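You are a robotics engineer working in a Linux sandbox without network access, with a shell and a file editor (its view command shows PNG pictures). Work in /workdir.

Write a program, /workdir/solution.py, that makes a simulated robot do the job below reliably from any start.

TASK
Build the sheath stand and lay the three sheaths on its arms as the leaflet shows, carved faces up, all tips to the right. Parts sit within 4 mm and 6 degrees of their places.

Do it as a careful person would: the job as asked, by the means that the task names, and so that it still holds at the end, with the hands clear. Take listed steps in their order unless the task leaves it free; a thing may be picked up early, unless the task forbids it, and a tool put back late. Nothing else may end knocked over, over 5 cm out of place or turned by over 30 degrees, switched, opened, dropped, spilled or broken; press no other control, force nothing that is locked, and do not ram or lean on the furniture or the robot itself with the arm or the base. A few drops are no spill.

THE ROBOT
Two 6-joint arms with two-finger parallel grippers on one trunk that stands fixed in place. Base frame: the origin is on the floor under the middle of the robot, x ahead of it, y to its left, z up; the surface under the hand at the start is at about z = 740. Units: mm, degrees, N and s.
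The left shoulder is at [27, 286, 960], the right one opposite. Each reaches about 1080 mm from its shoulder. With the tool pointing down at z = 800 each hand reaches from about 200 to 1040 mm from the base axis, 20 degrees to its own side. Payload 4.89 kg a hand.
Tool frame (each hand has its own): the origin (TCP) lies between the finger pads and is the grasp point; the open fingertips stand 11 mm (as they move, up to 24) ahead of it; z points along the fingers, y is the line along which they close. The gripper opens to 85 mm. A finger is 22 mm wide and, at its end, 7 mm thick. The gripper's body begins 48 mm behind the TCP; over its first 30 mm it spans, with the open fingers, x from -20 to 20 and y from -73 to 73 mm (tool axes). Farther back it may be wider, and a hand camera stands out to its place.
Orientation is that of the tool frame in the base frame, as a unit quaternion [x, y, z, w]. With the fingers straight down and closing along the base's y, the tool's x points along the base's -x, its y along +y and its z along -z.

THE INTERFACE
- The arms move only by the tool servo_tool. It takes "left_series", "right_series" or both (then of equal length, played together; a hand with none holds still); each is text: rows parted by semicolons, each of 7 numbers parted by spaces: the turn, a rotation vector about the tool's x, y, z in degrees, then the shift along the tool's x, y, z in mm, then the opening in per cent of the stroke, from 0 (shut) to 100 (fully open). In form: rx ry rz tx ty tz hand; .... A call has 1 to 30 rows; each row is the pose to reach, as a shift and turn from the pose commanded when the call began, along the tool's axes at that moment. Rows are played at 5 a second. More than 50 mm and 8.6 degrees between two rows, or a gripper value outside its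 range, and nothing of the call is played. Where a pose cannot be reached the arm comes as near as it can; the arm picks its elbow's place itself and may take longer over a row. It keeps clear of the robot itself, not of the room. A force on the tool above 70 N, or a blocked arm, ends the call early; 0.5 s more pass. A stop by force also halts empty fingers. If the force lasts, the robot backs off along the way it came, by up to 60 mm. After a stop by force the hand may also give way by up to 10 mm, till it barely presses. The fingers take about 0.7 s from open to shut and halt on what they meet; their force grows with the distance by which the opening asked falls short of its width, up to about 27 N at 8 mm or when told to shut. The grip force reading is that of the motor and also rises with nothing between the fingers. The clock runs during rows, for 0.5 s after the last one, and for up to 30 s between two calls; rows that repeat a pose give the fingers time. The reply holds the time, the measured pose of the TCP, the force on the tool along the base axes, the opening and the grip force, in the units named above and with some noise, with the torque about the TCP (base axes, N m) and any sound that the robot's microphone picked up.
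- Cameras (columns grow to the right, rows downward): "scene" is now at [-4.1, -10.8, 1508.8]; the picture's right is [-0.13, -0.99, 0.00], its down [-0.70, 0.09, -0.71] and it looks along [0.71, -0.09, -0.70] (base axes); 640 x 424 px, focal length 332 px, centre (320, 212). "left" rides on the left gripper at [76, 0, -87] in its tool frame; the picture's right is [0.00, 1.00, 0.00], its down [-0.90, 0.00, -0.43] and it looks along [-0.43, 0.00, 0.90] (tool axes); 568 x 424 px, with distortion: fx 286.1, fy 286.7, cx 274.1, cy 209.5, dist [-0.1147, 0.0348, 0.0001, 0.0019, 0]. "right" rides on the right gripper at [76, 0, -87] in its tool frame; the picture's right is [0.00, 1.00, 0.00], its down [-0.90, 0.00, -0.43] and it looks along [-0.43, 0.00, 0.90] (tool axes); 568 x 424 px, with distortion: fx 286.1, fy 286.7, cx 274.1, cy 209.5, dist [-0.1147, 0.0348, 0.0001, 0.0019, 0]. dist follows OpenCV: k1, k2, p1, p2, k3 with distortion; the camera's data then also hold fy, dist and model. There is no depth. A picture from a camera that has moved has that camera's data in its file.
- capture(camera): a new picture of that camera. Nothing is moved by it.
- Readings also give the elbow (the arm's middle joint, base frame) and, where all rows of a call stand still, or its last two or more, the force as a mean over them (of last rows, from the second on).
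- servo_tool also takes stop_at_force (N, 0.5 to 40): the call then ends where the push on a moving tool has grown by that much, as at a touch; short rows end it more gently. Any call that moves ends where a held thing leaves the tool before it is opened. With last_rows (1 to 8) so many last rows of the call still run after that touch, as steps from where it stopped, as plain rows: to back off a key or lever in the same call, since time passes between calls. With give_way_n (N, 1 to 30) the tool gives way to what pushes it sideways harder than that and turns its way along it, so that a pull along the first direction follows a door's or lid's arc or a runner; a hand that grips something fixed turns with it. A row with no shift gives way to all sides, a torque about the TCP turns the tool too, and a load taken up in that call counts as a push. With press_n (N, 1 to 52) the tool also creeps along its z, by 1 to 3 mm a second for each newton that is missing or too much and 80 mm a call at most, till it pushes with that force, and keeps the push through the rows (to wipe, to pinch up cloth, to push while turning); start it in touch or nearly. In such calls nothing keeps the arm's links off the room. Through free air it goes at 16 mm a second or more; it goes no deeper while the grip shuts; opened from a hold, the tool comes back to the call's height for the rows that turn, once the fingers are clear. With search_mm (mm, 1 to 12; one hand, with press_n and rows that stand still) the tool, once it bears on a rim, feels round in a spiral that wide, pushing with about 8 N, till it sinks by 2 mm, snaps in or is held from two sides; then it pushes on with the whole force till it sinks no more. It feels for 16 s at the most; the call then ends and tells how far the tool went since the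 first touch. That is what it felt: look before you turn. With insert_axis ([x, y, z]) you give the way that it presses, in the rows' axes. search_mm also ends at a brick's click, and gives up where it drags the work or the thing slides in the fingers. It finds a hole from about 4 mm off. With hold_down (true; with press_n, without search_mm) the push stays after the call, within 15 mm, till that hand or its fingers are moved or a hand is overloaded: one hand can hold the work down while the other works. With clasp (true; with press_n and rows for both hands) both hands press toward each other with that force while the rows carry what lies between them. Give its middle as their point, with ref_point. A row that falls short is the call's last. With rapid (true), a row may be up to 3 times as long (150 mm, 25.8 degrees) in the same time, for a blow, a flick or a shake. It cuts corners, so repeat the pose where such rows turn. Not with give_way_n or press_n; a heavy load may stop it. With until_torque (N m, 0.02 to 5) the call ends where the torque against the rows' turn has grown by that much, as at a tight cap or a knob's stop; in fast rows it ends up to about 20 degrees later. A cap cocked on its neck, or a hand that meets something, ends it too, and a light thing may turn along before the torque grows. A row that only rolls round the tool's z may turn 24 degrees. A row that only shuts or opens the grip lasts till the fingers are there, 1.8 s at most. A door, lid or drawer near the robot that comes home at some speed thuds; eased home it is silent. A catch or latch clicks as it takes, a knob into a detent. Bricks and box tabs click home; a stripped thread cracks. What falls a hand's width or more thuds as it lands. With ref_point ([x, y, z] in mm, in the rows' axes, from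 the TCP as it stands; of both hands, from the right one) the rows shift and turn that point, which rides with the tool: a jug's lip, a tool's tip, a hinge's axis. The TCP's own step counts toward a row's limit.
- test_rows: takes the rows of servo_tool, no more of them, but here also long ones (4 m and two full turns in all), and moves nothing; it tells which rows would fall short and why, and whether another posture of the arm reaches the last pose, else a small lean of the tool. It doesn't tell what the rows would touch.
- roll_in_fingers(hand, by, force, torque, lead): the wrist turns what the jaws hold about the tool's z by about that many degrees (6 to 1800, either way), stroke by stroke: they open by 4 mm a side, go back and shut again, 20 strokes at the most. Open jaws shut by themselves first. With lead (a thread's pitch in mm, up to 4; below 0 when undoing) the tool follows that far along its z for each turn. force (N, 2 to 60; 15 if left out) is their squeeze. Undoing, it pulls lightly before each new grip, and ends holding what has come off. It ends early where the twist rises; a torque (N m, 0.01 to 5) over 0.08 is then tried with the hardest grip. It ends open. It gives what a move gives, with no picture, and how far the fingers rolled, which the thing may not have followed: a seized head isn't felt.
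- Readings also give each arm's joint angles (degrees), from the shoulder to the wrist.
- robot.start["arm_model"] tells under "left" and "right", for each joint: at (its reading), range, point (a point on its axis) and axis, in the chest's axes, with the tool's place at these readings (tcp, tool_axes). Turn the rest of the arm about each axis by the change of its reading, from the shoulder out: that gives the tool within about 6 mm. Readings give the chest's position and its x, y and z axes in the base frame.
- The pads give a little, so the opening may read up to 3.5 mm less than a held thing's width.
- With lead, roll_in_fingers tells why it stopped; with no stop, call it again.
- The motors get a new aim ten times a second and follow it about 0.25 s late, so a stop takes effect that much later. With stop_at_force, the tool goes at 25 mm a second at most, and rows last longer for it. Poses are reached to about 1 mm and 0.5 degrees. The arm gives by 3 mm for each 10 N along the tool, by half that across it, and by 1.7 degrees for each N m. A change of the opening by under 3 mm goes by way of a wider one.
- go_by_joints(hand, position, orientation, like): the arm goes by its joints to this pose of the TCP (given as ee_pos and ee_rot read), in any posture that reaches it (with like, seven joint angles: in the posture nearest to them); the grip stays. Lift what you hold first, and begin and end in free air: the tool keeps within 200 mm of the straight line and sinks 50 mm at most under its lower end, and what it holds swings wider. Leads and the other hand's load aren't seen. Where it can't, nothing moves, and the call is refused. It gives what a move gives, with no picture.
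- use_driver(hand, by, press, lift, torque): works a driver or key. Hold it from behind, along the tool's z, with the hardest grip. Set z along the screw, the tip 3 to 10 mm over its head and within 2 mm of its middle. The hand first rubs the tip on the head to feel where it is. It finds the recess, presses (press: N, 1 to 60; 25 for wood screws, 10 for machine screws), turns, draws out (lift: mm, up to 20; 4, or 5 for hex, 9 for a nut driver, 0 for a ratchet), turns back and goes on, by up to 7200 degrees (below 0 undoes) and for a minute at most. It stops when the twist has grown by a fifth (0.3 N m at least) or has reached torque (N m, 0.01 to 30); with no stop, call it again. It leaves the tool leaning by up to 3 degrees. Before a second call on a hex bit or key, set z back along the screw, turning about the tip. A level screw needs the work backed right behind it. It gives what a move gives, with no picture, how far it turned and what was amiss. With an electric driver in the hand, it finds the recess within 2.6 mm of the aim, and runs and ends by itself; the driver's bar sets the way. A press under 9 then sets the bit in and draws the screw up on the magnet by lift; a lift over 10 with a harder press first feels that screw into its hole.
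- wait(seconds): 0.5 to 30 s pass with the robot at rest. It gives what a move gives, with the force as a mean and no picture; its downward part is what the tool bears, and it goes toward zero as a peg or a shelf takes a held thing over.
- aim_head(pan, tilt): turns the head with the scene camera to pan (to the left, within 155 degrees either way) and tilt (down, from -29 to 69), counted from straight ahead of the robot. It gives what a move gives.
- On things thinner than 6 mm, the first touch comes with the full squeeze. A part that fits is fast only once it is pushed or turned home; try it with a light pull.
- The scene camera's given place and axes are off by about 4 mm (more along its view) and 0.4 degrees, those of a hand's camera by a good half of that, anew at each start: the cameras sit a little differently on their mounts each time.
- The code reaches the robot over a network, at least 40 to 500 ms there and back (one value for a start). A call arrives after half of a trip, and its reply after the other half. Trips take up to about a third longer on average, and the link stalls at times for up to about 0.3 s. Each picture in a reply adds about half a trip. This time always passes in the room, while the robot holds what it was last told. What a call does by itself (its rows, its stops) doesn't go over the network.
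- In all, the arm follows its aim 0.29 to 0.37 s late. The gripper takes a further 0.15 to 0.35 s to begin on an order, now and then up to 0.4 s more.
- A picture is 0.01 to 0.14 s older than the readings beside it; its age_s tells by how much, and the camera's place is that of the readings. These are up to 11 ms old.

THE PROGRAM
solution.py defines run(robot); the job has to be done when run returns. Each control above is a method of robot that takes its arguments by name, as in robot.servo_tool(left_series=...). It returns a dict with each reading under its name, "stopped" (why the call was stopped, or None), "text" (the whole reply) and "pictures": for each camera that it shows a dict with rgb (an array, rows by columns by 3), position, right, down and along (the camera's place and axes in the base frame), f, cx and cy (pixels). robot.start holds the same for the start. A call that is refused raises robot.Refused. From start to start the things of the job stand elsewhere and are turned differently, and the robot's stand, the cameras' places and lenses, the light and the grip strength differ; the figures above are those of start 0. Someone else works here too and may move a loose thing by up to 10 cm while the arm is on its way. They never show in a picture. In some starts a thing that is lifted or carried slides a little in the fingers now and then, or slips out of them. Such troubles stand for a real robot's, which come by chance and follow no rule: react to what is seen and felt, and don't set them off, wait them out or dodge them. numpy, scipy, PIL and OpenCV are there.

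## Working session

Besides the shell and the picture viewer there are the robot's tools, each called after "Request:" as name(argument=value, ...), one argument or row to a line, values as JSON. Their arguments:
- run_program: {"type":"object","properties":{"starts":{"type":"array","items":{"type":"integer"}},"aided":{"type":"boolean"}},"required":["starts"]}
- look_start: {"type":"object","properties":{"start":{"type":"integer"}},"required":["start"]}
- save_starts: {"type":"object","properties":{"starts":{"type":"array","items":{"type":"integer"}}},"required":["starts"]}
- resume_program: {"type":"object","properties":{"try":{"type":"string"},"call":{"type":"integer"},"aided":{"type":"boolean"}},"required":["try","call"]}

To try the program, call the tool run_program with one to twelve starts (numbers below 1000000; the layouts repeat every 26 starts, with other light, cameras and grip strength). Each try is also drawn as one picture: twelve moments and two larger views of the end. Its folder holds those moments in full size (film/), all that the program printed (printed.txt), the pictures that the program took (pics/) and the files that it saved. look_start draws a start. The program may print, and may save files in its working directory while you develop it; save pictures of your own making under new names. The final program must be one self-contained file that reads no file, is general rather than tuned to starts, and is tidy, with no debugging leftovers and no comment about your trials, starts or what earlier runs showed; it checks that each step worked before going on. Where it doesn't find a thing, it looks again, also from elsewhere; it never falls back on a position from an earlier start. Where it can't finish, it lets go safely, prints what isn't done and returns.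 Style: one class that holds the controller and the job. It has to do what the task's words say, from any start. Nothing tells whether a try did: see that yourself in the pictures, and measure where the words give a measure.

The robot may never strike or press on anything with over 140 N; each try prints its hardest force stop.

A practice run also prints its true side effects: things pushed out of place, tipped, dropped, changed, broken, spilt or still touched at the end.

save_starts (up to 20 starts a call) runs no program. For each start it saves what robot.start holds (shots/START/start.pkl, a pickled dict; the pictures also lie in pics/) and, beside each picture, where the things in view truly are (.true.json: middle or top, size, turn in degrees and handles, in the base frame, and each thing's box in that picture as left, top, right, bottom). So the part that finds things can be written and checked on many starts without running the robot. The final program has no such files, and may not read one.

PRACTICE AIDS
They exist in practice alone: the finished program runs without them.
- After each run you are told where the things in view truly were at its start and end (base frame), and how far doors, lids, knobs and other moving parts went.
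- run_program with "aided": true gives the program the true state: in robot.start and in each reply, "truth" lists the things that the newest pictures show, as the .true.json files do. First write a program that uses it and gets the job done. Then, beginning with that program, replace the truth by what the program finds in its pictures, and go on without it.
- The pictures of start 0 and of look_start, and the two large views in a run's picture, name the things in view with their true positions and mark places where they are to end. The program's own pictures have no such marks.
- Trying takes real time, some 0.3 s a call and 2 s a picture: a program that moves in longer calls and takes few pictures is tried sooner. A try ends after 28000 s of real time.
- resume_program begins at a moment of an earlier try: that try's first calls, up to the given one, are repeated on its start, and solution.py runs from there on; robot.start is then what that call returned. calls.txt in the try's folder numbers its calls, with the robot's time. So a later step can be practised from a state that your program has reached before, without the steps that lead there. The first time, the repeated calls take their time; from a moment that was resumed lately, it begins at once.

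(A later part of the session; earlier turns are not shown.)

```bash
cd /workdir; sed -n 1,330p src/40_class.py
```

```text
# ---------------------------------------------------------------- the job

def joint(out, depth, force, tips, slack, beyond=.5, lean=np.eye(4), way=None, release=PLAY + 1):
    """How a kind of part goes to its seat, in the base's frame.

    out, depth: the way out of the joint, and how deep it is. force: the push that means it has caught.
    tips: the part's points that have to meet the joint. slack: how far it may shift and turn once it is in.
    beyond: how far it is pushed past its seat. lean: its pose in the hand at that time, from the seat.
    way: the shifts by which it leaves the joint. release: how much the fingers open to let it go.
    """
    way = np.array([out * (depth + 3), out * (depth + 15)] if way is None else way)
    return Record(out=out, depth=depth, force=force, tips=np.array(tips, float), firm=firmness(*slack),
                  free=np.where(out, 1, .5 if depth else 1), beyond=beyond, lean=lean, way=way, release=release)


ENDS = [(-POST_X, 0, 0), (POST_X, 0, 0)]
JOINTS = {"upright": joint(EZ, 20, 8, [(0, 0, -113)], ((2, 2, .15), (.3, .3, 1.5))),
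          "rail": joint(EZ, 26, 5, ENDS, (2, 1)),
          "arm": joint(-EY, 20.5, 2, [(0, 42.7, -5.6)], (2, 3), 2.0),
          "finial": joint(EZ, 11.5, 4, [(0, 0, -14.5)], (2, 3)),
          "sheath": joint(EZ, 0, 1.5, ENDS, ((4, 4, .3), (1.5, .2, 3)), 2.0, pose((0, 5.8, 5.5), (-18, 0, .6)),
                          [(0, -24 * k, 3 + 6.5 * k) for k in range(4)], 31)}
POSTS = [pose((x, POST_Y, 107)) for x in (-POST_X, POST_X)]

# The leaflet's steps: the kind of part and its seat in the base's frame.
STEPS = [Record(number=k, name=name, seat=seat, joint=JOINTS[name.split()[-1]]) for k, (name, seat) in enumerate(chain(
    [("upright", post) for post in POSTS],
    [("rail", pose((0, POST_Y + 14.1, 195.7)))],
    [("arm", post @ pose((0, -49.3, z + 5.6))) for z in HOLES_Z for post in POSTS],
    [("finial", post @ pose((0, DOWEL_Y, 116.7))) for post in POSTS],
    [(name + " sheath", pose((0, -26, 121.2 + z))) for name, z in zip(("dark", "red", "pale"), HOLES_Z)]))]

SURVEY = [((640, 330, 1200), 0, -2), ((720, 260, 1150), 0, 14), ((800, 450, 1080), -75, 12)]
SURE = .42                          # the score from which a fit is believed
NOTHING = np.zeros((0, 3, 5))


class StandBuilder:
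    """Builds the sheath stand and lays the sheaths on it. A step that goes wrong raises RuntimeError."""

    def __init__(self, robot):
        self.robot = robot
        self.parts = [Record(number=k, name=name, model=KIT[name], T=None, last=None, hand=None, seat=None, step=None)
                      for k, name in enumerate(["base"] + [step.name for step in STEPS])]
        self.base = self.parts[0]
        self.mounts = {hand: np.eye(4) for hand in HANDS}
        self.mount_weights = block_diag(*[firmness(3, .4)] * 2)
        self.table_hue = dict.fromkeys(HANDS)
        self.room = self.reserved = NOTHING
        self.zone = self.site = self.lens = None
        self.ready = self.reviewed = False
        self.setbacks, self.dice = 0, np.random.default_rng(0)
        self.read(robot.start)
        self.opening = dict.fromkeys(HANDS, STROKE)

    # ------------------------------------------------------------ moving

    def read(self, reply):
        self.reply = reply
        self.tool = {hand: pose(reply[hand + "_ee_pos"], Rotation.from_quat(reply[hand + "_ee_rot"]).as_matrix())
                     for hand in HANDS}
        self.width = {hand: reply[hand + "_grip_width"] for hand in HANDS}
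        for part in self.parts:
            if part.hand:
                part.T = self.tool[part.hand] @ part.held

    def load_of(self, hand):
        return next((part for part in self.parts if part.hand == hand), None)

    def arm(self, hand):
        return limbs(hand, self.tool[hand][None], self.width[hand])[0]

    def things(self, *left_out):
        """Boxes round the room's things and all parts whose place is known."""
        return np.concatenate([self.room] + [placed(part.T, part.model.boxes) for part in self.parts
                                             if part.T is not None and part not in left_out])

    def shaken(self, costs, scale):
        """The costs with a random part that grows with each setback, so that a failed choice is not made for ever."""
        return costs + self.dice.random(len(costs)) * scale * self.setbacks

    def servo(self, hand, poses, **options):
        """One call: the tool goes through the poses. Returns why it was stopped, or None."""
        rows = [[*turn_of(step), *step[:3, 3], self.opening[hand] / STROKE * 100]
                for step in inverse(self.tool[hand]) @ np.array(poses)]
        series = ";".join(" ".join(f"{value:.3f}" for value in row) for row in rows)
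        self.read(self.robot.servo_tool(**{hand + "_series": series}, **options))
        for part in self.parts:
            if part.hand and self.width[part.hand] < part.width - 6:
                self.lose(part)
                raise RuntimeError(f"the {part.name} slipped out of the fingers")
        return self.reply["stopped"]

    def follow(self, hand, poses):
        """Takes the tool through free air, in as many calls as it needs."""
        poses = list(poses)
        while poses:
            poses = straight(self.tool[hand], poses[0], 48, 8.3) + poses[1:]
            stopped = self.servo(hand, poses[:30])
            far, turn = apart(self.tool[hand], poses[:30][-1])
            if stopped or far > 15 or turn > 5:
                raise RuntimeError(f"the {hand} arm did not get there: {stopped or 'it fell short'}")
            poses = poses[30:]

    def glide(self, hand, goal, mm=25.0):
        self.follow(hand, straight(self.tool[hand], goal, mm, 5) + [goal])

    def settle(self, hand, goal, points, tolerance, axis):
        """Glides to the goal and corrects till some points of the tool's frame are right, seen along an axis."""
        for _ in range(4):
            self.glide(hand, goal, 10)
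            if np.linalg.norm(np.cross(carry(self.tool[hand] - goal, points), axis), axis=1).max() < tolerance:
                break

    def push(self, hand, shift, force, mm=1.5):
        """Moves the tool slowly in a straight line till it meets a force. Returns whether it did."""
        goal = shifted(self.tool[hand], shift)
        poses = straight(self.tool[hand], goal, max(mm, np.linalg.norm(shift) / 28))
        return bool(self.servo(hand, poses + [goal], stop_at_force=force))

    def set_opening(self, hand, width):
        self.opening[hand] = min(width, STROKE)
        self.servo(hand, [self.tool[hand]])

    def route_to(self, hand, goal, margin=15):
        part = self.load_of(hand)
        load = placed(part.held, part.model.boxes) if part else ()
        fixed = np.concatenate([self.things(part), self.arm(OTHER[hand])])
        if room_at(hand, goal[None], self.opening[hand] or self.width[hand], fixed)[0] < -2:
            return None
        width = max(self.width[hand], self.opening[hand])
        return route(hand, self.tool[hand], goal, width, load, fixed, self.zone[0][0] + 10 if part else 0, margin)

    def travel(self, hand, goal, beyond=()):
        """Goes to the goal round all that is known; the other arm makes room for it and for the poses beyond."""
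        other, poses = OTHER[hand], np.array([goal, *beyond])
        crowded = room_at(hand, poses, self.width[hand], self.arm(other), 40).min() < 20
        way = None if crowded and not self.load_of(other) else self.route_to(hand, goal)
        if way is None and not self.load_of(other):
            self.park(other)
            way = self.route_to(hand, goal)
        way = way or self.route_to(hand, goal, 5)
        if way is None:
            raise RuntimeError(f"no free way for the {hand} arm")
        self.follow(hand, way + [goal])

    def park(self, hand):
        """Takes an arm out of the way; if the other one bars it, that goes first."""
        for margin, mover in product((15, 5), (hand, OTHER[hand], hand)):
            if apart(self.tool[hand], PARKED[hand])[0] > 20:
                self.follow(mover, self.route_to(mover, PARKED[mover], margin) or [])
        if apart(self.tool[hand], PARKED[hand])[0] > 20:
            raise RuntimeError(f"no free way to park the {hand} arm")

    # ------------------------------------------------------------ looking

    def view(self, hand):
        picture = self.robot.capture(camera=hand)["pictures"][hand]
        view = make_view(picture, hand, self.mounts[hand], self.table_hue[hand], dict(self.tool),
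                         np.concatenate([self.arm(h) for h in HANDS]))
        if self.table_hue[hand] is None:
            self.table_hue[hand] = view.table
        self.lens = view
        return view

    def guess(self, part):
        """What is known of a part's pose, as the start of a fit."""
        if part.hand:
            firm = firmness_about(part.held[1, :3], .15, 6, 1.5 if part.name == "finial" else 6, .25)
        else:
            firm = part.step.joint.firm if part.step else resting(part.T)
        return Record(model=part.model, T=part.held if part.hand else part.T, firm=firm, hand=part.hand,
                      screens=self.things(part))

    def lying_parts(self):
        return [part for part in self.parts if part.hand is None and part.seat is None]

    def missing(self):
        return [part for part in self.parts if part.T is None]

    def lose(self, part):
        part.last = part.last if part.T is None else part.T[:3, 3]
        part.T = part.hand = part.seat = part.step = None

    def search(self, views, rests=None):
        """Looks in the views for the parts whose place is not known, the large ones first."""
        for name in sorted({part.name for part in self.missing()}, key=lambda name: -KIT[name].half.prod()):
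            parts, model = [part for part in self.missing() if part.name == name], KIT[name]
            riders = [part for part in self.parts if part.step and name == "base"]
            core = np.concatenate([model.core] + [placed(part.seat, part.model.core) for part in riders])
            found = find_lying(Record(**{**vars(model), "core": core}), views, self.things(*riders), len(parts),
                               model.rests[:rests], ((520, 1260), (-790, 770)))
            for part, guess in zip(parts, found):
                if guess.score > (SURE if rests is None else SURE / 2):
                    self.put(part, guess.T)

    def observe(self, views):
        """Follows the lying parts in the views; one that is not where it was is looked for."""
        parts = [part for part in self.lying_parts() if part.T is not None]
        guesses = [self.guess(part) for part in parts]
        fit(guesses, views, SEEK)
        for part, guess in zip(parts, guesses):
            if guess.sight > .5 and guess.score > SURE:
                self.put(part, guess.T)
            elif guess.sight > .6 and guess.score < SURE * .8:
                self.lose(part)
        self.search(views)

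    def put(self, part, T):
        """Notes where a part is; what is mounted goes with the base."""
        if part is self.base:
            for other in self.parts:
                if other.seat is not None:
                    other.T = T @ other.seat
        part.T = T

    def overview(self):
        """Pictures of the whole table from both hands."""
        views = []
        for place, turn, pitch in SURVEY:
            for hand in HANDS:
                self.opening[hand] = STROKE
                self.follow(hand, self.route_to(hand, MIRROR[hand] @ camera_at(place, turn, pitch) @ MIRROR[hand]) or [])
            views += [self.view(hand) for hand in HANDS]
        return views

    def calibrate(self, guesses, views, reaches):
        """Fits the guesses, and learns from them how the cameras sit on the hands."""
        corrections, weights = fit(guesses, views, reaches, self.mount_weights)
        self.mount_weights = inverse(inverse(weights) + inverse(block_diag(*[firmness(.15, .025)] * 2)))
        for hand in HANDS:
            self.mounts[hand] = self.mounts[hand] @ corrections[hand]
        for view in views:
            view.T = view.T @ corrections[view.hand]

    def survey(self):
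        """The first look: finds the leaflet and all parts, and learns how the cameras sit."""
        views = self.overview()
        for hand in HANDS:
            self.travel(hand, MIRROR[hand] @ camera_at((760, 120, 1050), 60, -5) @ MIRROR[hand])
            views.append(self.view(hand))
        leaflet = find_leaflet(views)
        if leaflet is None:
            raise RuntimeError("the leaflet was not found")
        self.room = np.array([box((-8, 8), (-218, 218), (0, 305), leaflet @ pose(turn=EY * 27))])
        self.search(views, 2)
        found = [part for part in self.parts if part.T is not None]
        guesses = [self.guess(part) for part in found]
        self.calibrate(guesses, views, (8, 8, 6, 6, 4, 4, 3, 3, 2, 2))
        for part, guess in zip(found, guesses):
            part.T = guess.T if guess.score > SURE and part.name == "upright" else None
        self.search(views, 1)
        self.search(views)
        self.furnish(leaflet)

    def furnish(self, leaflet):
        """Notes the wall, the next bench and the part of the table to work on, going by the leaflet in its middle."""
        x, y = leaflet[:2, 3]
        self.zone = (x - 465, y - 520), (x, y + 520)
        self.room = np.concatenate([self.room[:1], [box((-500, 1500), (y - 900, y - 775), (0, 2000)),
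                                                    box((500, 1500), (y + 725, 1500), (0, 1050))]])

    def glance(self, place, rises, turns=range(0, 360, 15)):
        """A picture of a place on the table from some side, as a list; it is empty if no free hand gets there."""
        for hand in sorted(HANDS, key=lambda hand: -(place + heading(np.mean(turns)) * 200) @ MIRROR[hand][1, :3]):
            if not self.load_of(hand):
                self.opening[hand] = STROKE
                self.park(OTHER[hand])
                if self.take_vantage(hand, place, [], NOTHING, rises, (260, 320), turns):
                    return [self.view(hand)]
        return []

    def look_for(self, part):
        """Looks from four sides at where a part was last: it may have fallen on or against something."""
        place, part.last = np.array([*part.last[:2], TABLE + 20]), None
        views = [view for turn, rises in ((110, (45, 55)), (180, (40, 50)), (180, (78, 88)), (250, (45, 55)))
                 for view in self.glance(place, rises, range(turn - 30, turn + 31, 15))]
        self.observe(views)
        if len(views) < 2 or part is self.base:
            return
        alike = self.things(part, *(other for other in self.parts if other.model.stuff != part.model.stuff))
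        lump = unexplained(views, part.model.stuff, place, self.things(part), alike)
        guesses = find_fallen(part.model, views, self.things(part), lump) if len(lump) > 12 else []
        best, flat = max(guesses, key=lambda guess: guess.score, default=Record(score=0)), Record(score=SURE - .06)
        if part.T is not None:
            flat = self.guess(part)
            fit([flat], views, (3, 2, 2))
        if best.score > flat.score + .06:
            part.T = best.T

    def look_around(self):
        """Looks for the missing parts: first where they were last, then all over the table."""
        for part in self.missing():
            if part.T is None and part.last is not None:
                self.look_for(part)
        views = []
        for x, y in product((860, 680, 1030), (0, 220, -220, 440, -440, 620, -620)):
            if self.missing():
                views += self.glance(np.array([x, y, TABLE]), (55, 70))
                self.observe(views[-3:])
        if self.missing():
            raise RuntimeError(f"the {self.missing()[0].name} was not found")

    def vantages(self, hand, target, parts, busy, rises, distances, turns):
        """Tool poses from which the camera tells best how the parts lie round a target, the best first."""
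        sights = [-heading(turn) * np.cos(rise) - EZ * np.sin(rise)
                  for turn in turns for rise in np.radians(rises)]
        places = np.array([facing(sight, -EZ, target - sight * far) for sight in sights for far in distances])
        tools = places[:, None] @ np.array([pose(turn=EZ * roll) for roll in range(0, 360, 30)]) @ inverse(CAMERA)
        q = joints(hand, tools)
        costs = np.where(leeway(q) > 6, effort(q, joints(hand, self.tool[hand])) / 30, np.inf)
        fixed, reached = np.concatenate([self.things(), busy, self.arm(OTHER[hand])]), np.isfinite(costs)
        costs[reached] += np.where(room_at(hand, tools[reached], self.opening[hand], fixed, 25) > 24, 0, np.inf)
        tools, costs = tools[np.arange(len(tools)), costs.argmin(1)], self.shaken(costs.min(1), .1)
        order = np.argsort(costs)[:min(np.isfinite(costs).sum(), 120)]
        for part in parts:
            guess, point = self.guess(part), carry(inverse(part.T), target)
            screens = np.concatenate([guess.screens, self.arm(OTHER[hand])])
            known = guess.firm + weights_from(self.lens, self.tool[OTHER[hand]] @ CAMERA, part.model, part.T, screens) / 4
            for k in order:
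                own = np.concatenate([screens, hands_at(tools[k], self.opening[hand])])
                costs[k] += doubt(known + weights_from(self.lens, tools[k] @ CAMERA, part.model, part.T, own), point)
        return tools[order[np.argsort(costs[order])]]

    def take_vantage(self, hand, target, parts, busy, rises=(22, 36, 50, 65), distances=(170, 220, 280),
                     turns=range(0, 360, 15)):
        """Takes the hand to where it sees the parts round a target well. Returns whether it found such a place."""
        for tool in self.vantages(hand, target, parts, busy, rises, distances, turns)[:8]:
```

```bash
cd /workdir; sed -n 330,630p src/40_class.py
```

```text
        for tool in self.vantages(hand, target, parts, busy, rises, distances, turns)[:8]:
            way = self.route_to(hand, tool)
            if way is not None:
                self.follow(hand, way + [tool])
                return True
        return False

    # ------------------------------------------------------------ taking things up

    def placings(self, hand, grips, goals, way, fixed, enough=40, least=1.5):
        """Cost of setting a part down with each grip, and the goal that is best for it; the first are preferred."""
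        tools = (goals[:, None] @ grips.tools).reshape(-1, 4, 4)
        costs = (grips.costs + .1 * np.arange(len(goals))[:, None]).ravel()
        costs = self.shaken(costs, .5) + effort(joints(hand, tools), joints(hand, PARKED[hand])) / 6
        costs = strain(hand, tools, np.tile(grips.widths, len(goals)), way, fixed, costs, enough, least)
        costs = costs.reshape(len(goals), -1)
        return costs.min(0), costs.argmin(0)

    def meeting(self, part, giver, grip, width, takes, fixed, start):
        """The best way to hand a part over: cost, the part's pose, and the taker's grip and width; or None."""
        taker, costs = OTHER[giver], crowding(takes, grip, width)
        best = np.argsort(costs)[:min(np.isfinite(costs).sum(), 8)]
        if not len(best):
            return None
        poses = np.array([shifted(TURNS, (self.zone[0][0] + x, self.site[1, 3] + y, z))
                          for x in (70, 130) for y in (-130, 0, 130) for z in (880, 950, 1030)]).reshape(-1, 4, 4)
        q = joints(giver, poses @ grip)
        reached = np.minimum(leeway(q), leeway(joints(giver, backed(poses @ grip, STANDOFF)))) > 8
        poses, first = poses[reached], effort(q[reached], start) / 4 + (poses[reached, 2, 3] - TABLE) / 150
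        options = []
        for k in best:
            tools = poses @ takes.tools[k]
            q = joints(taker, tools)
            total = first + costs[k] + effort(q, takes.ends[k]) / 4
            total[np.minimum(leeway(q), leeway(joints(taker, backed(tools, STANDOFF)))) < 8] = np.inf
            options += [(total[n], n, k) for n in np.argsort(total)[:25] if np.isfinite(total[n])]
        if not options:
            return None
        costs, places, chosen = (list(column) for column in zip(*sorted(options)))
        poses, takes = poses[places], subset(takes, chosen)
        giving, taking = (np.stack([limbs(hand, backed(poses @ tools, back), widths + PLAY) for back in (0, STANDOFF)], 1)
                          for hand, tools, widths in ((giver, grip, width), (taker, takes.tools, takes.widths)))
        for k, T in enumerate(poses):
            both = np.concatenate([*giving[k], *taking[k], placed(T, part.model.boxes)])
            if (lowest(both) > TABLE + 45 and gaps(giving[k, :, -11:], np.concatenate(taking[k]), 40).min() > 30
                    and gaps(both[None], fixed, 26)[0] > 25):
                return Record(cost=costs[k], T=T, grip=takes.tools[k], width=takes.widths[k])
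        return None

    def takings(self, hand, part, goals, way, fixed):
        """The grips with which a hand could set the part down, with its joint angles as it does so."""
        grips = grips_of(part.name)
        costs, best = self.placings(hand, grips, goals, way, fixed, 200)
        takes = subset(Record(tools=grips.tools, widths=grips.widths, costs=costs), np.isfinite(costs))
        takes.ends = joints(hand, goals[best[np.isfinite(costs)]] @ takes.tools)
        return takes

    def relays(self, hand, part, takes):
        """The grips in which a hand could hold a part for the other hand to get one of its best takes."""
        grips = grips_of(part.name)
        costs = [crowding(grips, takes.tools[k], takes.widths[k]) for k in np.argsort(takes.costs)[:6]]
        return Record(tools=grips.tools, widths=grips.widths, ends=np.tile(joints(hand, PARKED[hand]), (len(grips.costs), 1)),
                      costs=self.shaken(np.min([grips.costs + np.inf, *costs], axis=0), .5))

    def pickings(self, hand, part, fixed, way=LIFT, enough=400):
        """The grips with which a hand could take a part from the table."""
        grips = grips_from_above(part.name, part.T)
        tools = part.T @ grips.tools
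        grips.costs = strain(hand, tools, grips.widths, way, fixed,
                             grips.costs + effort(joints(hand, tools), joints(hand, PARKED[hand])) / 6, enough)
        return subset(grips, np.isfinite(grips.costs))

    def choose_grip(self, parts, goals, way):
        """Which part to take up, and how: best so that it can go to a goal directly or through the other hand."""
        picks = [(part, hand, self.pickings(hand, part, self.things(part), way_out(part, self.things(part))))
                 for part in parts for hand in HANDS]
        picks = [(part, hand, grips) for part, hand, grips in picks if len(grips.costs)]
        if not picks:
            self.drag(parts[0])
            raise RuntimeError(f"the {parts[0].name} could not be taken up where it lay")
        options = []
        for n, (part, hand, grips) in enumerate(picks):
            costs = self.placings(hand, grips, goals, way, self.things(part))[0]
            options += [(costs.min(), n, costs.argmin())] if np.isfinite(costs.min()) else []
        if not options or min(options)[0] > 12:
            for n, (part, hand, grips) in enumerate(picks):
                fixed = self.things(part)
                takes = self.takings(OTHER[hand], part, goals, way, fixed)
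                plans = ((k, self.meeting(part, hand, grips.tools[k], grips.widths[k], takes, fixed,
                                          joints(hand, part.T @ grips.tools[k])))
                         for k in np.argsort(grips.costs)[:60])
                options += islice(((grips.costs[k] + plan.cost, n, k) for k, plan in plans if plan), 6)
        _, n, k = min(options or [(grips.costs.min(), n, grips.costs.argmin()) for n, (*_, grips) in enumerate(picks)])
        part, hand, grips = picks[n]
        return part, hand, grips.tools[k], grips.widths[k]

    def close_on(self, hand, part, place, grip, width):
        """Moves the open fingers in along themselves and shuts them on the part."""
        tool, opening = place @ grip, self.opening[hand]
        self.settle(hand, backed(tool, 28), np.zeros((1, 3)), 1.0, tool[:3, 2])
        if self.push(hand, (tool - self.tool[hand])[:3, 3], 8, 5):
            self.glide(hand, backed(tool, STANDOFF))
            raise RuntimeError(f"the fingers met something on their way to the {part.name}")
        off = inverse(self.tool[hand]) @ tool
        self.set_opening(hand, 0)
        if abs(self.width[hand] - width) > (1.4 if width < 15 else 3):
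            self.set_opening(hand, opening)
            self.glide(hand, backed(tool, STANDOFF))
            if part in self.lying_parts():
                self.lose(part)
            raise RuntimeError(f"the fingers did not close on the {part.name}")
        part.hand, part.width = hand, self.width[hand]
        part.held = pose(off[:3, 3] * (1, 0, 1), turn_of(off) * (0, 1, 0)) @ inverse(grip)
        part.T = self.tool[hand] @ part.held

    def take(self, part, hand, grip, width):
        """Grips a lying part after a look from right above it. Returns False if that shows it has moved."""
        before = part.T
        self.opening[hand] = width + PLAY
        self.travel(hand, backed(before @ grip, STANDOFF), [before @ grip])
        view = self.view(hand)
        self.observe([view])
        if self.missing():
            raise RuntimeError(f"the {self.missing()[0].name} is not where it was")
        self.put(part, best_lying(self.guess(part), view))
        if "sheath" in part.name:
            top = part.T @ pose(turn=EX * 180 * (part.T[2, 2] < 0))
            faces = {True: top, False: top @ pose(turn=EX * 180), None: part.T}
            part.T = faces[carved(view, part.model, top, self.things(part))]
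        if max(apart(before, part.T)) > 12 or room_at(hand, (part.T @ grip)[None], width + PLAY, self.things(part))[0] < 0:
            return False
        self.close_on(hand, part, part.T, grip, width)
        return True

    def pick(self, parts, goals, way):
        """Takes one of the parts up from the table, and returns it."""
        for _ in range(4):
            part, hand, grip, width = self.choose_grip(parts, goals, way)
            if self.take(part, hand, grip, width):
                start = self.tool[hand]
                stops = [shifted(start, shift) for shift in way_out(part, self.things(part))]
                self.follow(hand, [T for A, B in zip([start, *stops], stops) for T in straight(A, B, 15)] + stops[-1:])
                return part
        raise RuntimeError(f"the {parts[0].name} keeps moving")

    def check_hold(self, part, views):
        """Finds how a held part really lies in the fingers. Returns whether it was seen."""
        rings = [[pose((6 * x, 0, 6 * z), EY * 8 * turn) @ part.held for x, z, turn in product(steps, repeat=3)]
                 for steps in (range(-1, 2), range(-3, 4))]
        best = refit(self.guess(part), views, *rings)
        if best.score < SURE * .8:
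            return False
        part.held, part.T = best.T, self.tool[part.hand] @ best.T
        return True

    def hand_over(self, part, goals, way):
        """Passes a part to the other hand, for that to set it down or else to pass it back. Returns whether it can."""
        giver, taker, fixed = part.hand, OTHER[part.hand], self.things(part)

        def meet(takes):
            return self.meeting(part, giver, inverse(part.held), part.width, takes, fixed, joints(giver, self.tool[giver]))

        plan = (meet(self.takings(taker, part, goals, way, fixed))
                or meet(self.relays(taker, part, self.takings(giver, part, goals, way, fixed))))
        if plan is None:
            return False
        self.park(taker)
        self.travel(giver, plan.T @ inverse(part.held))
        self.opening[taker] = plan.width + PLAY
        self.travel(taker, backed(part.T @ plan.grip, STANDOFF))
        if not self.check_hold(part, [self.view(hand) for hand in HANDS]):
            raise RuntimeError(f"the {part.name} is not seen in the {giver} hand")
        if room_at(taker, (part.T @ plan.grip)[None], plan.width + PLAY, self.arm(giver))[0] > 7:
            width = part.width
            self.close_on(taker, part, part.T, plan.grip, plan.width)
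            self.set_opening(giver, width + PLAY + 2)
            self.glide(giver, backed(self.tool[giver], STANDOFF))
        return True

    def goal_for(self, part, goals, way):
        """Index of the goal that suits the present grip best, or None."""
        grip = Record(tools=inverse(part.held)[None], widths=np.array([part.width]), costs=np.zeros(1))
        costs, best = self.placings(part.hand, grip, goals, way, self.things(part), least=-.5)
        return best[0] if np.isfinite(costs[0]) else None

    def fetch(self, parts, goals, way):
        """Gets one of the parts into a hand. Returns it and the index of a goal that it can go to, or None for that."""
        self.empty_hands(parts)
        part = next((part for part in parts if part.hand), None) or self.pick(parts, goals, way)
        for _ in range(4):
            if self.goal_for(part, goals, way) is not None or not self.hand_over(part, goals, way):
                break
        return part, self.goal_for(part, goals, way)

    def let_go(self, part, play):
        """Opens the fingers and draws the hand back."""
        hand, part.hand = part.hand, None
        self.set_opening(hand, part.width + play)
        self.glide(hand, backed(self.tool[hand], STANDOFF), 15)

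    # ------------------------------------------------------------ making room

    def free_spots(self, part, up, near):
        """Some poses, unlike each other, in which a part could lie away from the stand with an axis up."""
        (front, right), (_, left) = self.zone
        places = level_grid((front + 25, 960), (right, left), 25.0, 0).reshape(-1, 3)
        spots = np.concatenate([shifted(np.tile(lying(part.model, up, (0, 0), turn), (len(places), 1, 1)), places)
                                for turn in range(0, 360, 30)])
        boxes = placed(spots, part.model.boxes)
        room = gaps(boxes, np.concatenate([self.things(part), self.reserved]), 40)
        inside = (boxes[..., 0, 3] - np.abs(boxes[..., 0, :3] * boxes[..., 4]).sum(-1)).min(1) > front
        costs = np.add(*apart(pose(near, part.T[:3, :3]), spots)) - 10 * room + np.maximum(spots[:, 0, 3] - 850, 0) * 3
        costs, chosen = np.where(inside & (room > 15), self.shaken(costs, 60), np.inf), []
        while len(chosen) < 16 and np.isfinite(costs.min()):
            chosen.append(costs.argmin())
            costs[np.add(*apart(spots[chosen[-1]], spots)) < 70] = np.inf
        return spots[chosen]

    def set_down(self, part, goals):
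        """Brings a part to one of some places on the table."""
        index = self.fetch([part], goals, LIFT)[1]
        if index is None:
            raise RuntimeError(f"no way to lay the {part.name} down")
        hand, goal = part.hand, goals[index]
        self.travel(hand, shifted(goal, LIFT[-1]) @ inverse(part.held), [goal @ inverse(part.held)])
        self.check_hold(part, [self.view(hand)])
        self.glide(hand, shifted(goal, LIFT[0]) @ inverse(part.held), 12)
        self.push(hand, -LIFT[0] - EZ, 7)
        self.let_go(part, PLAY + 1)
        part.T = goal
        self.observe([self.view(hand)])

    def put_aside(self, part, near=None):
        """Lays a part on a free place, near where it is or near a given point, without turning it over if it can."""
        rests = part.model.rests if part.hand else [max(part.model.rests, key=part.T[2, :3].dot)]
        choices = [self.free_spots(part, up, part.T[:3, 3] if near is None else near) for up in rests]
        choices = [spots for spots in choices if len(spots)]
        if not choices:
            raise RuntimeError(f"no free place for the {part.name}")
        direct = (spots for spots in choices if part.hand and self.goal_for(part, spots, LIFT) is not None)
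        self.set_down(part, next(direct, choices[0]))

    def shed(self, part):
        """Lowers a part, however it lies in the fingers, till it touches a free place on the table, and lets go."""
        hand, fixed, height = part.hand, self.things(part), EZ * 2 * part.model.half.max()
        (front, right), (_, left) = self.zone
        tools = np.array([facing(-EZ, heading(turn), place) for turn in range(0, 360, 45)
                          for place in level_grid((front + 90, 900), (right, left), 50.0, TABLE + 27).reshape(-1, 3)])
        room = np.minimum(gaps(placed(tools @ part.held, part.model.boxes), fixed, 50),
                          room_at(hand, tools, part.width + 30, fixed, 50))
        for k in np.argsort(np.add(*apart(self.tool[hand], tools)) / 30 - room)[:20]:
            way = self.route_to(hand, shifted(tools[k], height))
            if way is not None:
                self.follow(hand, way + [shifted(tools[k], height)])
                self.push(hand, -height, 4)
                self.let_go(part, 30)
                return self.lose(part)
        raise RuntimeError(f"no way to let the {part.name} go")

    def drag(self, part):
        """Draws a part that cannot be gripped toward a freer place, with the shut fingertips pressed on it."""
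        fixed, tools = self.things(part), pokes(part)
        moves = np.array([heading(turn) * far for far in (0, 40, 80, 120) for turn in range(0, 360, 15)])
        poses = slides(part.T, moves, 16)[:, :7]
        room = gaps(placed(poses, part.model.boxes).reshape(-1, 1, 3, 5), fixed, 40).reshape(len(moves), 7, -1)
        costs = np.linalg.norm((poses[:, -1, :2, 3] - (790, 0)) / (6, 25), axis=1) - room[:, -1].mean(1)
        useful = ((costs < costs[0] - 2) & (room.min((1, 2)) > min(room[0, 0].min(), 4) - 2)
                  & (poses[:, -1, 0, 3] > self.zone[0][0] + 60))
        for move, hand in product(moves[useful][np.argsort(self.shaken(costs[useful], 3))], HANDS):
            efforts = strain(hand, tools, np.zeros(len(tools)), np.linspace(0, move, 5)[1:], fixed,
                             apart(part.T, tools)[0] / 40 + tools[:, 2, 2])
            if np.isfinite(efforts.min()):
                tool, self.opening[hand] = tools[efforts.argmin()], 0
                self.travel(hand, backed(tool, STANDOFF), [tool, shifted(tool, move)])
                self.glide(hand, shifted(tool, EZ * 8), 12)
                if self.push(hand, -EZ * 30, 3):
                    self.servo(hand, straight(self.tool[hand], shifted(self.tool[hand], move), 6), press_n=4,
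                               insert_axis=list(-tool[2, :3]))
                    part.T = shifted(part.T, move)
                self.glide(hand, backed(shifted(self.tool[hand], EZ * 8), STANDOFF), 12)
                return self.lose(part)

    def empty_hands(self, kept=()):
        for part in self.parts:
            if part.hand and part not in kept:
                with suppress(RuntimeError):
                    self.put_aside(part)
                if part.hand:
                    self.park(OTHER[part.hand])
                    self.shed(part)

    def well_sited(self, T):
        """Whether a base at T faces the robot where both hands can work on it."""
        return (T[0, 3] < 932 and abs(T[1, 3]) < 135 and -T[1, 0] > np.cos(np.radians(28))
                and gaps(placed(T, self.base.model.core)[None], self.room)[0] > 25)

    def plan_slide(self):
        """How to slide the base to a good site, or else toward one, with few things in the way."""
        base = self.base
        turns = (np.arange(-200, 201, 10) - (turn_of(base.T)[2] + 90) % 10)
        moves = np.array(list(product(np.arange(800, 981, 15) - base.T[0, 3], np.arange(-120, 121, 20) - base.T[1, 3], turns)))
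```

```bash
cd /workdir; sed -n 630,930p src/40_class.py
```

```text
        moves = np.array(list(product(np.arange(800, 981, 15) - base.T[0, 3], np.arange(-120, 121, 20) - base.T[1, 3], turns)))
        poses = slides(base.T, moves, 11)
        boxes, sites = placed(poses, base.model.core)[:, :, 0], poses[:, -1]
        askew = np.degrees(np.arccos(np.clip(-sites[:, 1, 0], -1, 1)))
        costs = (np.abs(sites[:, 0, 3] - 860) / 60 + np.abs(sites[:, 1, 3]) / 100 + askew / 10 + np.abs(moves[:, 2]) / 200
                 + 30 * ((askew > 15) | (sites[:, 0, 3] > 925)))
        for part in self.lying_parts()[1:]:
            costs += grazes(boxes, placed(part.T, part.model.boxes)) * (3 + part.model.half.max() / 30)
        costs[grazes(boxes, self.room) | (gaps(boxes[:, -1:], self.room, 50) < 45)] = np.inf
        picks = [(hand, self.pickings(hand, base, self.things(base))) for hand in HANDS]
        for k in np.argsort(self.shaken(costs, 3))[:np.isfinite(costs).sum()]:
            for hand, grips in picks:
                tools = poses[k] @ grips.tools[:, None]
                q = joints(hand, np.concatenate([tools, backed(tools[:, -1:], STANDOFF)], 1))
                fits = (leeway(q).min(1) > 4) & (np.abs(np.diff(q, axis=1)).max((1, 2)) < 60)
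                for n in sorted(np.nonzero(fits)[0], key=lambda n: grips.costs[n] + 20 * grips.tools[n, 2, 2]):
                    if room_at(hand, tools[n], grips.widths[n] + PLAY, self.room).min() > 10:
                        return Record(move=moves[k], poses=poses[k], hand=hand, grip=grips.tools[n], width=grips.widths[n])
        raise RuntimeError("no way to slide the base")

    def slide_base(self, plan):
        """Pinches the base between a mortise and its end, and slides it over the table."""
        base, hand = self.base, plan.hand
        self.park(OTHER[hand])
        if self.take(base, hand, plan.grip, plan.width):
            count = 3 + int(max(np.linalg.norm(plan.move[:2]) / 4, abs(plan.move[2]) / 3))
            level = facing(EZ, base.T[:3, 1], (*base.T[:2, 3], TABLE + base.model.half[2]))
            poses = slides(level, plan.move[None], count)[0]
            self.follow(hand, shifted(poses, EZ) @ inverse(base.held))
            self.let_go(base, PLAY + 1)
            base.T = poses[-1]
            self.observe([self.view(hand)])

    def in_the_way(self, poses):
        """A lying part that bars the base's way, or that is easier to take up now than once the stand has grown."""
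        def ease(part, fixed):
            return min(self.pickings(hand, part, fixed, enough=10).costs.min(initial=np.inf) for hand in HANDS)

        boxes = placed(poses, self.base.model.core)[:, 0]
        for part in self.lying_parts()[1:]:
            if grazes(boxes[None], placed(part.T, part.model.boxes))[0]:
                return part
            if self.well_sited(self.site) and apart(part.T, self.site)[0] < 330:
                last = max(k for k, step in enumerate(STEPS) if step.name == part.name)
                fixed = np.concatenate([self.room, boxes[-1:]] + [placed(self.site @ step.seat, KIT[step.name].boxes)
                                                                  for step in STEPS[:last]])
                if ease(part, fixed) > 6 and np.isfinite(ease(part, self.things(part))):
                    return part
        return None

    def prepare_site(self):
        """Takes one step toward a base that faces the robot, with room to work round it."""
        self.ready = False
        self.empty_hands()
        plan = None if self.well_sited(self.base.T) else self.plan_slide()
        poses = plan.poses if plan else self.base.T[None]
        self.site = poses[-1]
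        self.reserved = np.concatenate([placed(poses, self.base.model.core)[:, 0],
                                        [box((-190, 190), (-150, 300), (-14, 200), self.site)]])
        part = self.in_the_way(poses)
        if part:
            self.put_aside(part)
        elif plan:
            self.slide_base(plan)
        else:
            self.ready = True

    # ------------------------------------------------------------ building

    def sitter(self, step):
        """The part that has been brought to a step's seat, or None."""
        return next((part for part in self.parts if part.step is step), None)

    def hosts_of(self, step):
        """The parts that take or bear a step's part."""
        if step.name == "upright":
            return [self.base]
        return [self.sitter(post) for post in STEPS[:2] if post.seat[0, 3] * step.seat[0, 3] >= 0]

    def frame_of(self, step):
        """The base's frame, going by the parts that bear a step's part."""
        if step.name == "upright":
            return self.base.T
        hosts = self.hosts_of(step)
        frames = [host.T @ inverse(host.seat) for host in hosts]
        if len(hosts) == 1:
            return frames[0]
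        left, right = (carry(frame, step.seat[:3, 3] + EX * host.seat[0, 3]) for frame, host in zip(frames, hosts))
        return facing(EZ, np.cross(EZ, right - left), (left + right) / 2) @ pose(-step.seat[:3, 3])

    def align(self, part, step):
        """Measures a held part and the parts that are to take it, with both cameras."""
        views, hosts = [self.view(hand) for hand in HANDS], self.hosts_of(step)
        self.check_hold(part, views)
        self.follow_base(views)
        guesses = [self.guess(part)] + [refit(self.guess(host), views, around(host.T, 2.5, (EX, EY))) for host in hosts]
        self.calibrate(guesses, views, (6, 5, 4, 3, 2, 2))
        for one, guess in zip((part, *hosts), guesses):
            if guess.score < SURE * .8:
                self.observe(views)
                raise RuntimeError(f"the {one.name} is not seen where it should be")
        part.held, part.T = guesses[0].T, self.tool[part.hand] @ guesses[0].T
        for host, guess in zip(hosts, guesses[1:]):
            self.put(host, guess.T)

    def follow_base(self, views):
        """Measures the base anew if the views show that it has moved, and takes all on it to be in its seat."""
        still, moved = self.guess(self.base), self.guess(self.base)
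        still.firm = firmness(.08, .03)
        fit([still, moved], views, SEEK)
        self.put(self.base, moved.T if moved.sight > .3 and moved.score > max(still.score + .15, SURE) else self.base.T)

    def rock_in(self, part, step, aim):
        """Eases the rail off the uprights' tops into their slots: one lower edge first, up to the wall, then righted."""
        hand, frame = part.hand, self.frame_of(step)

        def tool(side, y, z, tilt):
            edge = pose(aim[:3, 3] - EY * 6 * side)
            return frame @ edge @ pose((0, y * side, 13 + z), EX * tilt * side) @ inverse(edge) @ aim @ inverse(part.held)

        side = max((1, -1), key=lambda side: room_at(hand, tool(side, 2, 0, 10)[None], part.width,
                                                     self.arm(OTHER[hand]), 60)[0])
        self.glide(hand, shifted(self.tool[hand], EZ * 3), 3)
        self.settle(hand, tool(side, 2, 3, 10), carry(part.held, step.joint.tips), .7, EZ)
        self.push(hand, -EZ * 5.5, 2.5)
        self.servo(hand, [tool(side, *row) for row in (
            (1, -1.8, 10), (0, -1.8, 10), (-1, -1.8, 10), (-2, -1.8, 10), (-2, -2.4, 9), (-2, -3, 8), (-2, -3.6, 6),
            (-1.5, -4.3, 4), (-1, -5, 2), (0, -6, 0), (0, -6, 0))], stop_at_force=6)

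    def insert(self, part, step, aim):
        """Pushes a held part home. Where it catches, it is drawn out and tried a little to the side."""
        hand, fitting = part.hand, step.joint
        out = self.frame_of(step)[:3, :3] @ fitting.out

        def short():
            return ((carry(part.T, fitting.tips) - carry(self.frame_of(step) @ aim, fitting.tips)) @ out).max()

        for attempt in range(14):
            if attempt % 2 == 0 and attempt:
                self.align(part, step)
            aside = carry(facing(fitting.out, EX), heading(137.5 * attempt)) * .38 * np.sqrt(attempt)
            hover = self.frame_of(step) @ shifted(aim, fitting.way[0] + aside)
            self.settle(hand, hover @ inverse(part.held), carry(part.held, fitting.tips), .55, out)
            for again in range(3):
                self.push(hand, -out * (short() + fitting.beyond), fitting.force * (1 + bool(again)))
                if step.name == "rail" and 8 < short() < 17 and not again:
                    self.rock_in(part, step, aim)
                    self.push(hand, -out * (short() + fitting.beyond), fitting.force)
                if short() > 3:
                    break
                self.align(part, step)
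                if short() < 1 + again / 2:
                    return
            self.glide(hand, shifted(self.tool[hand], out * (fitting.depth + 4 - short())), 4)
        raise RuntimeError(f"the {part.name} does not go in")

    def inspect(self, steps, views):
        """Measures how the parts of these steps sit. One that is not seen twice running counts as missing."""
        self.follow_base(views)
        for step in filter(self.sitter, STEPS[:2] + [step for step in steps if step.name != "upright"]):
            part = self.sitter(step)
            part.T = seat = self.frame_of(step) @ part.seat
            guess = refit(self.guess(part), views, around(seat, 5, np.eye(3)))
            seen = guess.score > SURE * .8
            part.T = guess.T if seen else seat
            part.miss = carry(inverse(seat) @ part.T, step.joint.tips / 2) - step.joint.tips / 2
            if step in steps and (seen or guess.sight > .4):
                if not seen and not part.sits:
                    self.lose(part)
                part.sits = seen and np.linalg.norm(part.miss * step.joint.free, axis=1).max() < 3

    def look_over(self, steps):
        """Inspects mounted parts from where both hands see them well."""
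        parts = [self.sitter(step) for step in steps]
        target = np.mean([part.T[:3, 3] for part in parts], axis=0)
        for hand in HANDS:
            self.opening[hand] = STROKE
            self.park(hand)
        for hand in HANDS:
            self.take_vantage(hand, target, parts[-2:], NOTHING, (20, 35, 50), (200, 250) if len(parts) < 3 else (290, 330))
        self.inspect(steps, [self.view(hand) for hand in HANDS])

    def regrip(self, part, step, way):
        """Takes hold again of a mounted part that does not sit right."""
        grips, place = grips_of(part.name), part.T @ step.joint.lean
        costs = {hand: self.placings(hand, grips, place[None], way, self.things(part))[0] for hand in HANDS}
        hand = min(HANDS, key=lambda hand: costs[hand].min() + apart(self.tool[hand], place)[0] / 100)
        if np.isinf(costs[hand].min()):
            raise RuntimeError(f"no way to take the {part.name} again")
        k = costs[hand].argmin()
        self.opening[hand] = grips.widths[k] + step.joint.release
        self.travel(hand, backed(place @ grips.tools[k], STANDOFF), [place @ grips.tools[k]])
        self.close_on(hand, part, place, grips.tools[k], grips.widths[k])
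        part.seat = part.step = None

    def mount(self, step):
        """One of the leaflet's steps: takes a part to its seat, lets go and looks how it sits."""
        fitting, part, self.reviewed = step.joint, self.sitter(step), False
        way = fitting.way @ self.base.T[:3, :3].T
        if part:
            seat, shifts = part.seat, []
            self.regrip(part, step, way)
        else:
            seats, shifts = step.seat @ KIT[step.name].twins, fitting.way[::-1]
            loose = [part for part in self.parts if part.name == step.name and part.step is None]
            part, index = self.fetch(loose, self.frame_of(step) @ seats @ fitting.lean, way)
            if index is None:
                self.put_aside(part, carry(self.base.T, -EY * 220))
                raise RuntimeError(f"the {part.name} had to be laid down for another grip")
            seat = seats[index]
        hand, aim = part.hand, seat @ fitting.lean

        def tool(shift):
            return self.frame_of(step) @ shifted(aim, shift) @ inverse(part.held)

        tools = [tool(shift) for shift in (0, *fitting.way)]
        if len(shifts):
            self.travel(hand, tools[-1], tools)
        busy = np.concatenate(limbs(hand, np.array([backed(tools[0], STANDOFF), *tools]), part.width + PLAY))
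        target = carry(self.frame_of(step) @ shifted(aim, fitting.way[0]), fitting.tips.mean(0))
        self.take_vantage(OTHER[hand], target, [part, *self.hosts_of(step)], busy)
        self.align(part, step)
        if self.goal_for(part, (self.frame_of(step) @ aim)[None], way) is None:
            return
        for shift in shifts[:-1] if len(shifts) > 2 else ():
            self.glide(hand, tool(shift), 10)
        try:
            self.insert(part, step, aim)
        except RuntimeError:
            if part.T is None:
                part.T, part.seat, part.step, part.sits = self.frame_of(step) @ seat, seat, step, False
            for shift in fitting.way if part.hand else ():
                self.glide(hand, tool(shift), 5)
            raise
        self.let_go(part, fitting.release)
        part.seat, part.step, part.sits = seat, step, True
        self.inspect([step], [self.view(h) for h in HANDS])

    def undone(self):
        return [step for step in STEPS if not (self.sitter(step) and self.sitter(step).sits)]

    # ------------------------------------------------------------ the whole job

    def advance(self):
        """Does the next piece of the work."""
        if self.zone is None:
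            self.survey()
        elif self.missing():
            self.look_around()
        elif not self.ready or not self.sitter(STEPS[0]) and max(apart(self.base.T, self.site)) > 15:
            self.prepare_site()
        elif not self.undone():
            self.look_over(STEPS)
            self.reviewed = True
        else:
            step = self.undone()[0]
            if self.sitter(step):
                self.look_over([step])
            if step in self.undone() and not self.missing():
                self.mount(step)

    def recover(self):
        """Gets the hands clear after a setback; after several, starts afresh with empty hands and a new look."""
        for hand in HANDS:
            if not self.load_of(hand):
                self.set_opening(hand, max(self.opening[hand], 25))
                self.park(hand)
        if self.setbacks > 1 and self.zone:
            self.empty_hands()
            self.observe(self.overview())

    def run(self):
        for _ in range(120):
            left = len(self.undone())
            if self.reviewed and not left or self.setbacks > 9:
                break
            try:
                self.advance()
            except Exception as trouble:
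                print("Trouble:", trouble)
                self.setbacks += 1
                with suppress(Exception):
                    self.recover()
            if len(self.undone()) < left:
                self.setbacks = 0
        for hand in HANDS:
            with suppress(Exception):
                self.empty_hands()
                self.park(hand)
        print("Not done: " + ", ".join(step.name for step in self.undone()) if self.undone() else "The stand is built.")


def run(robot):
    StandBuilder(robot).run()
```

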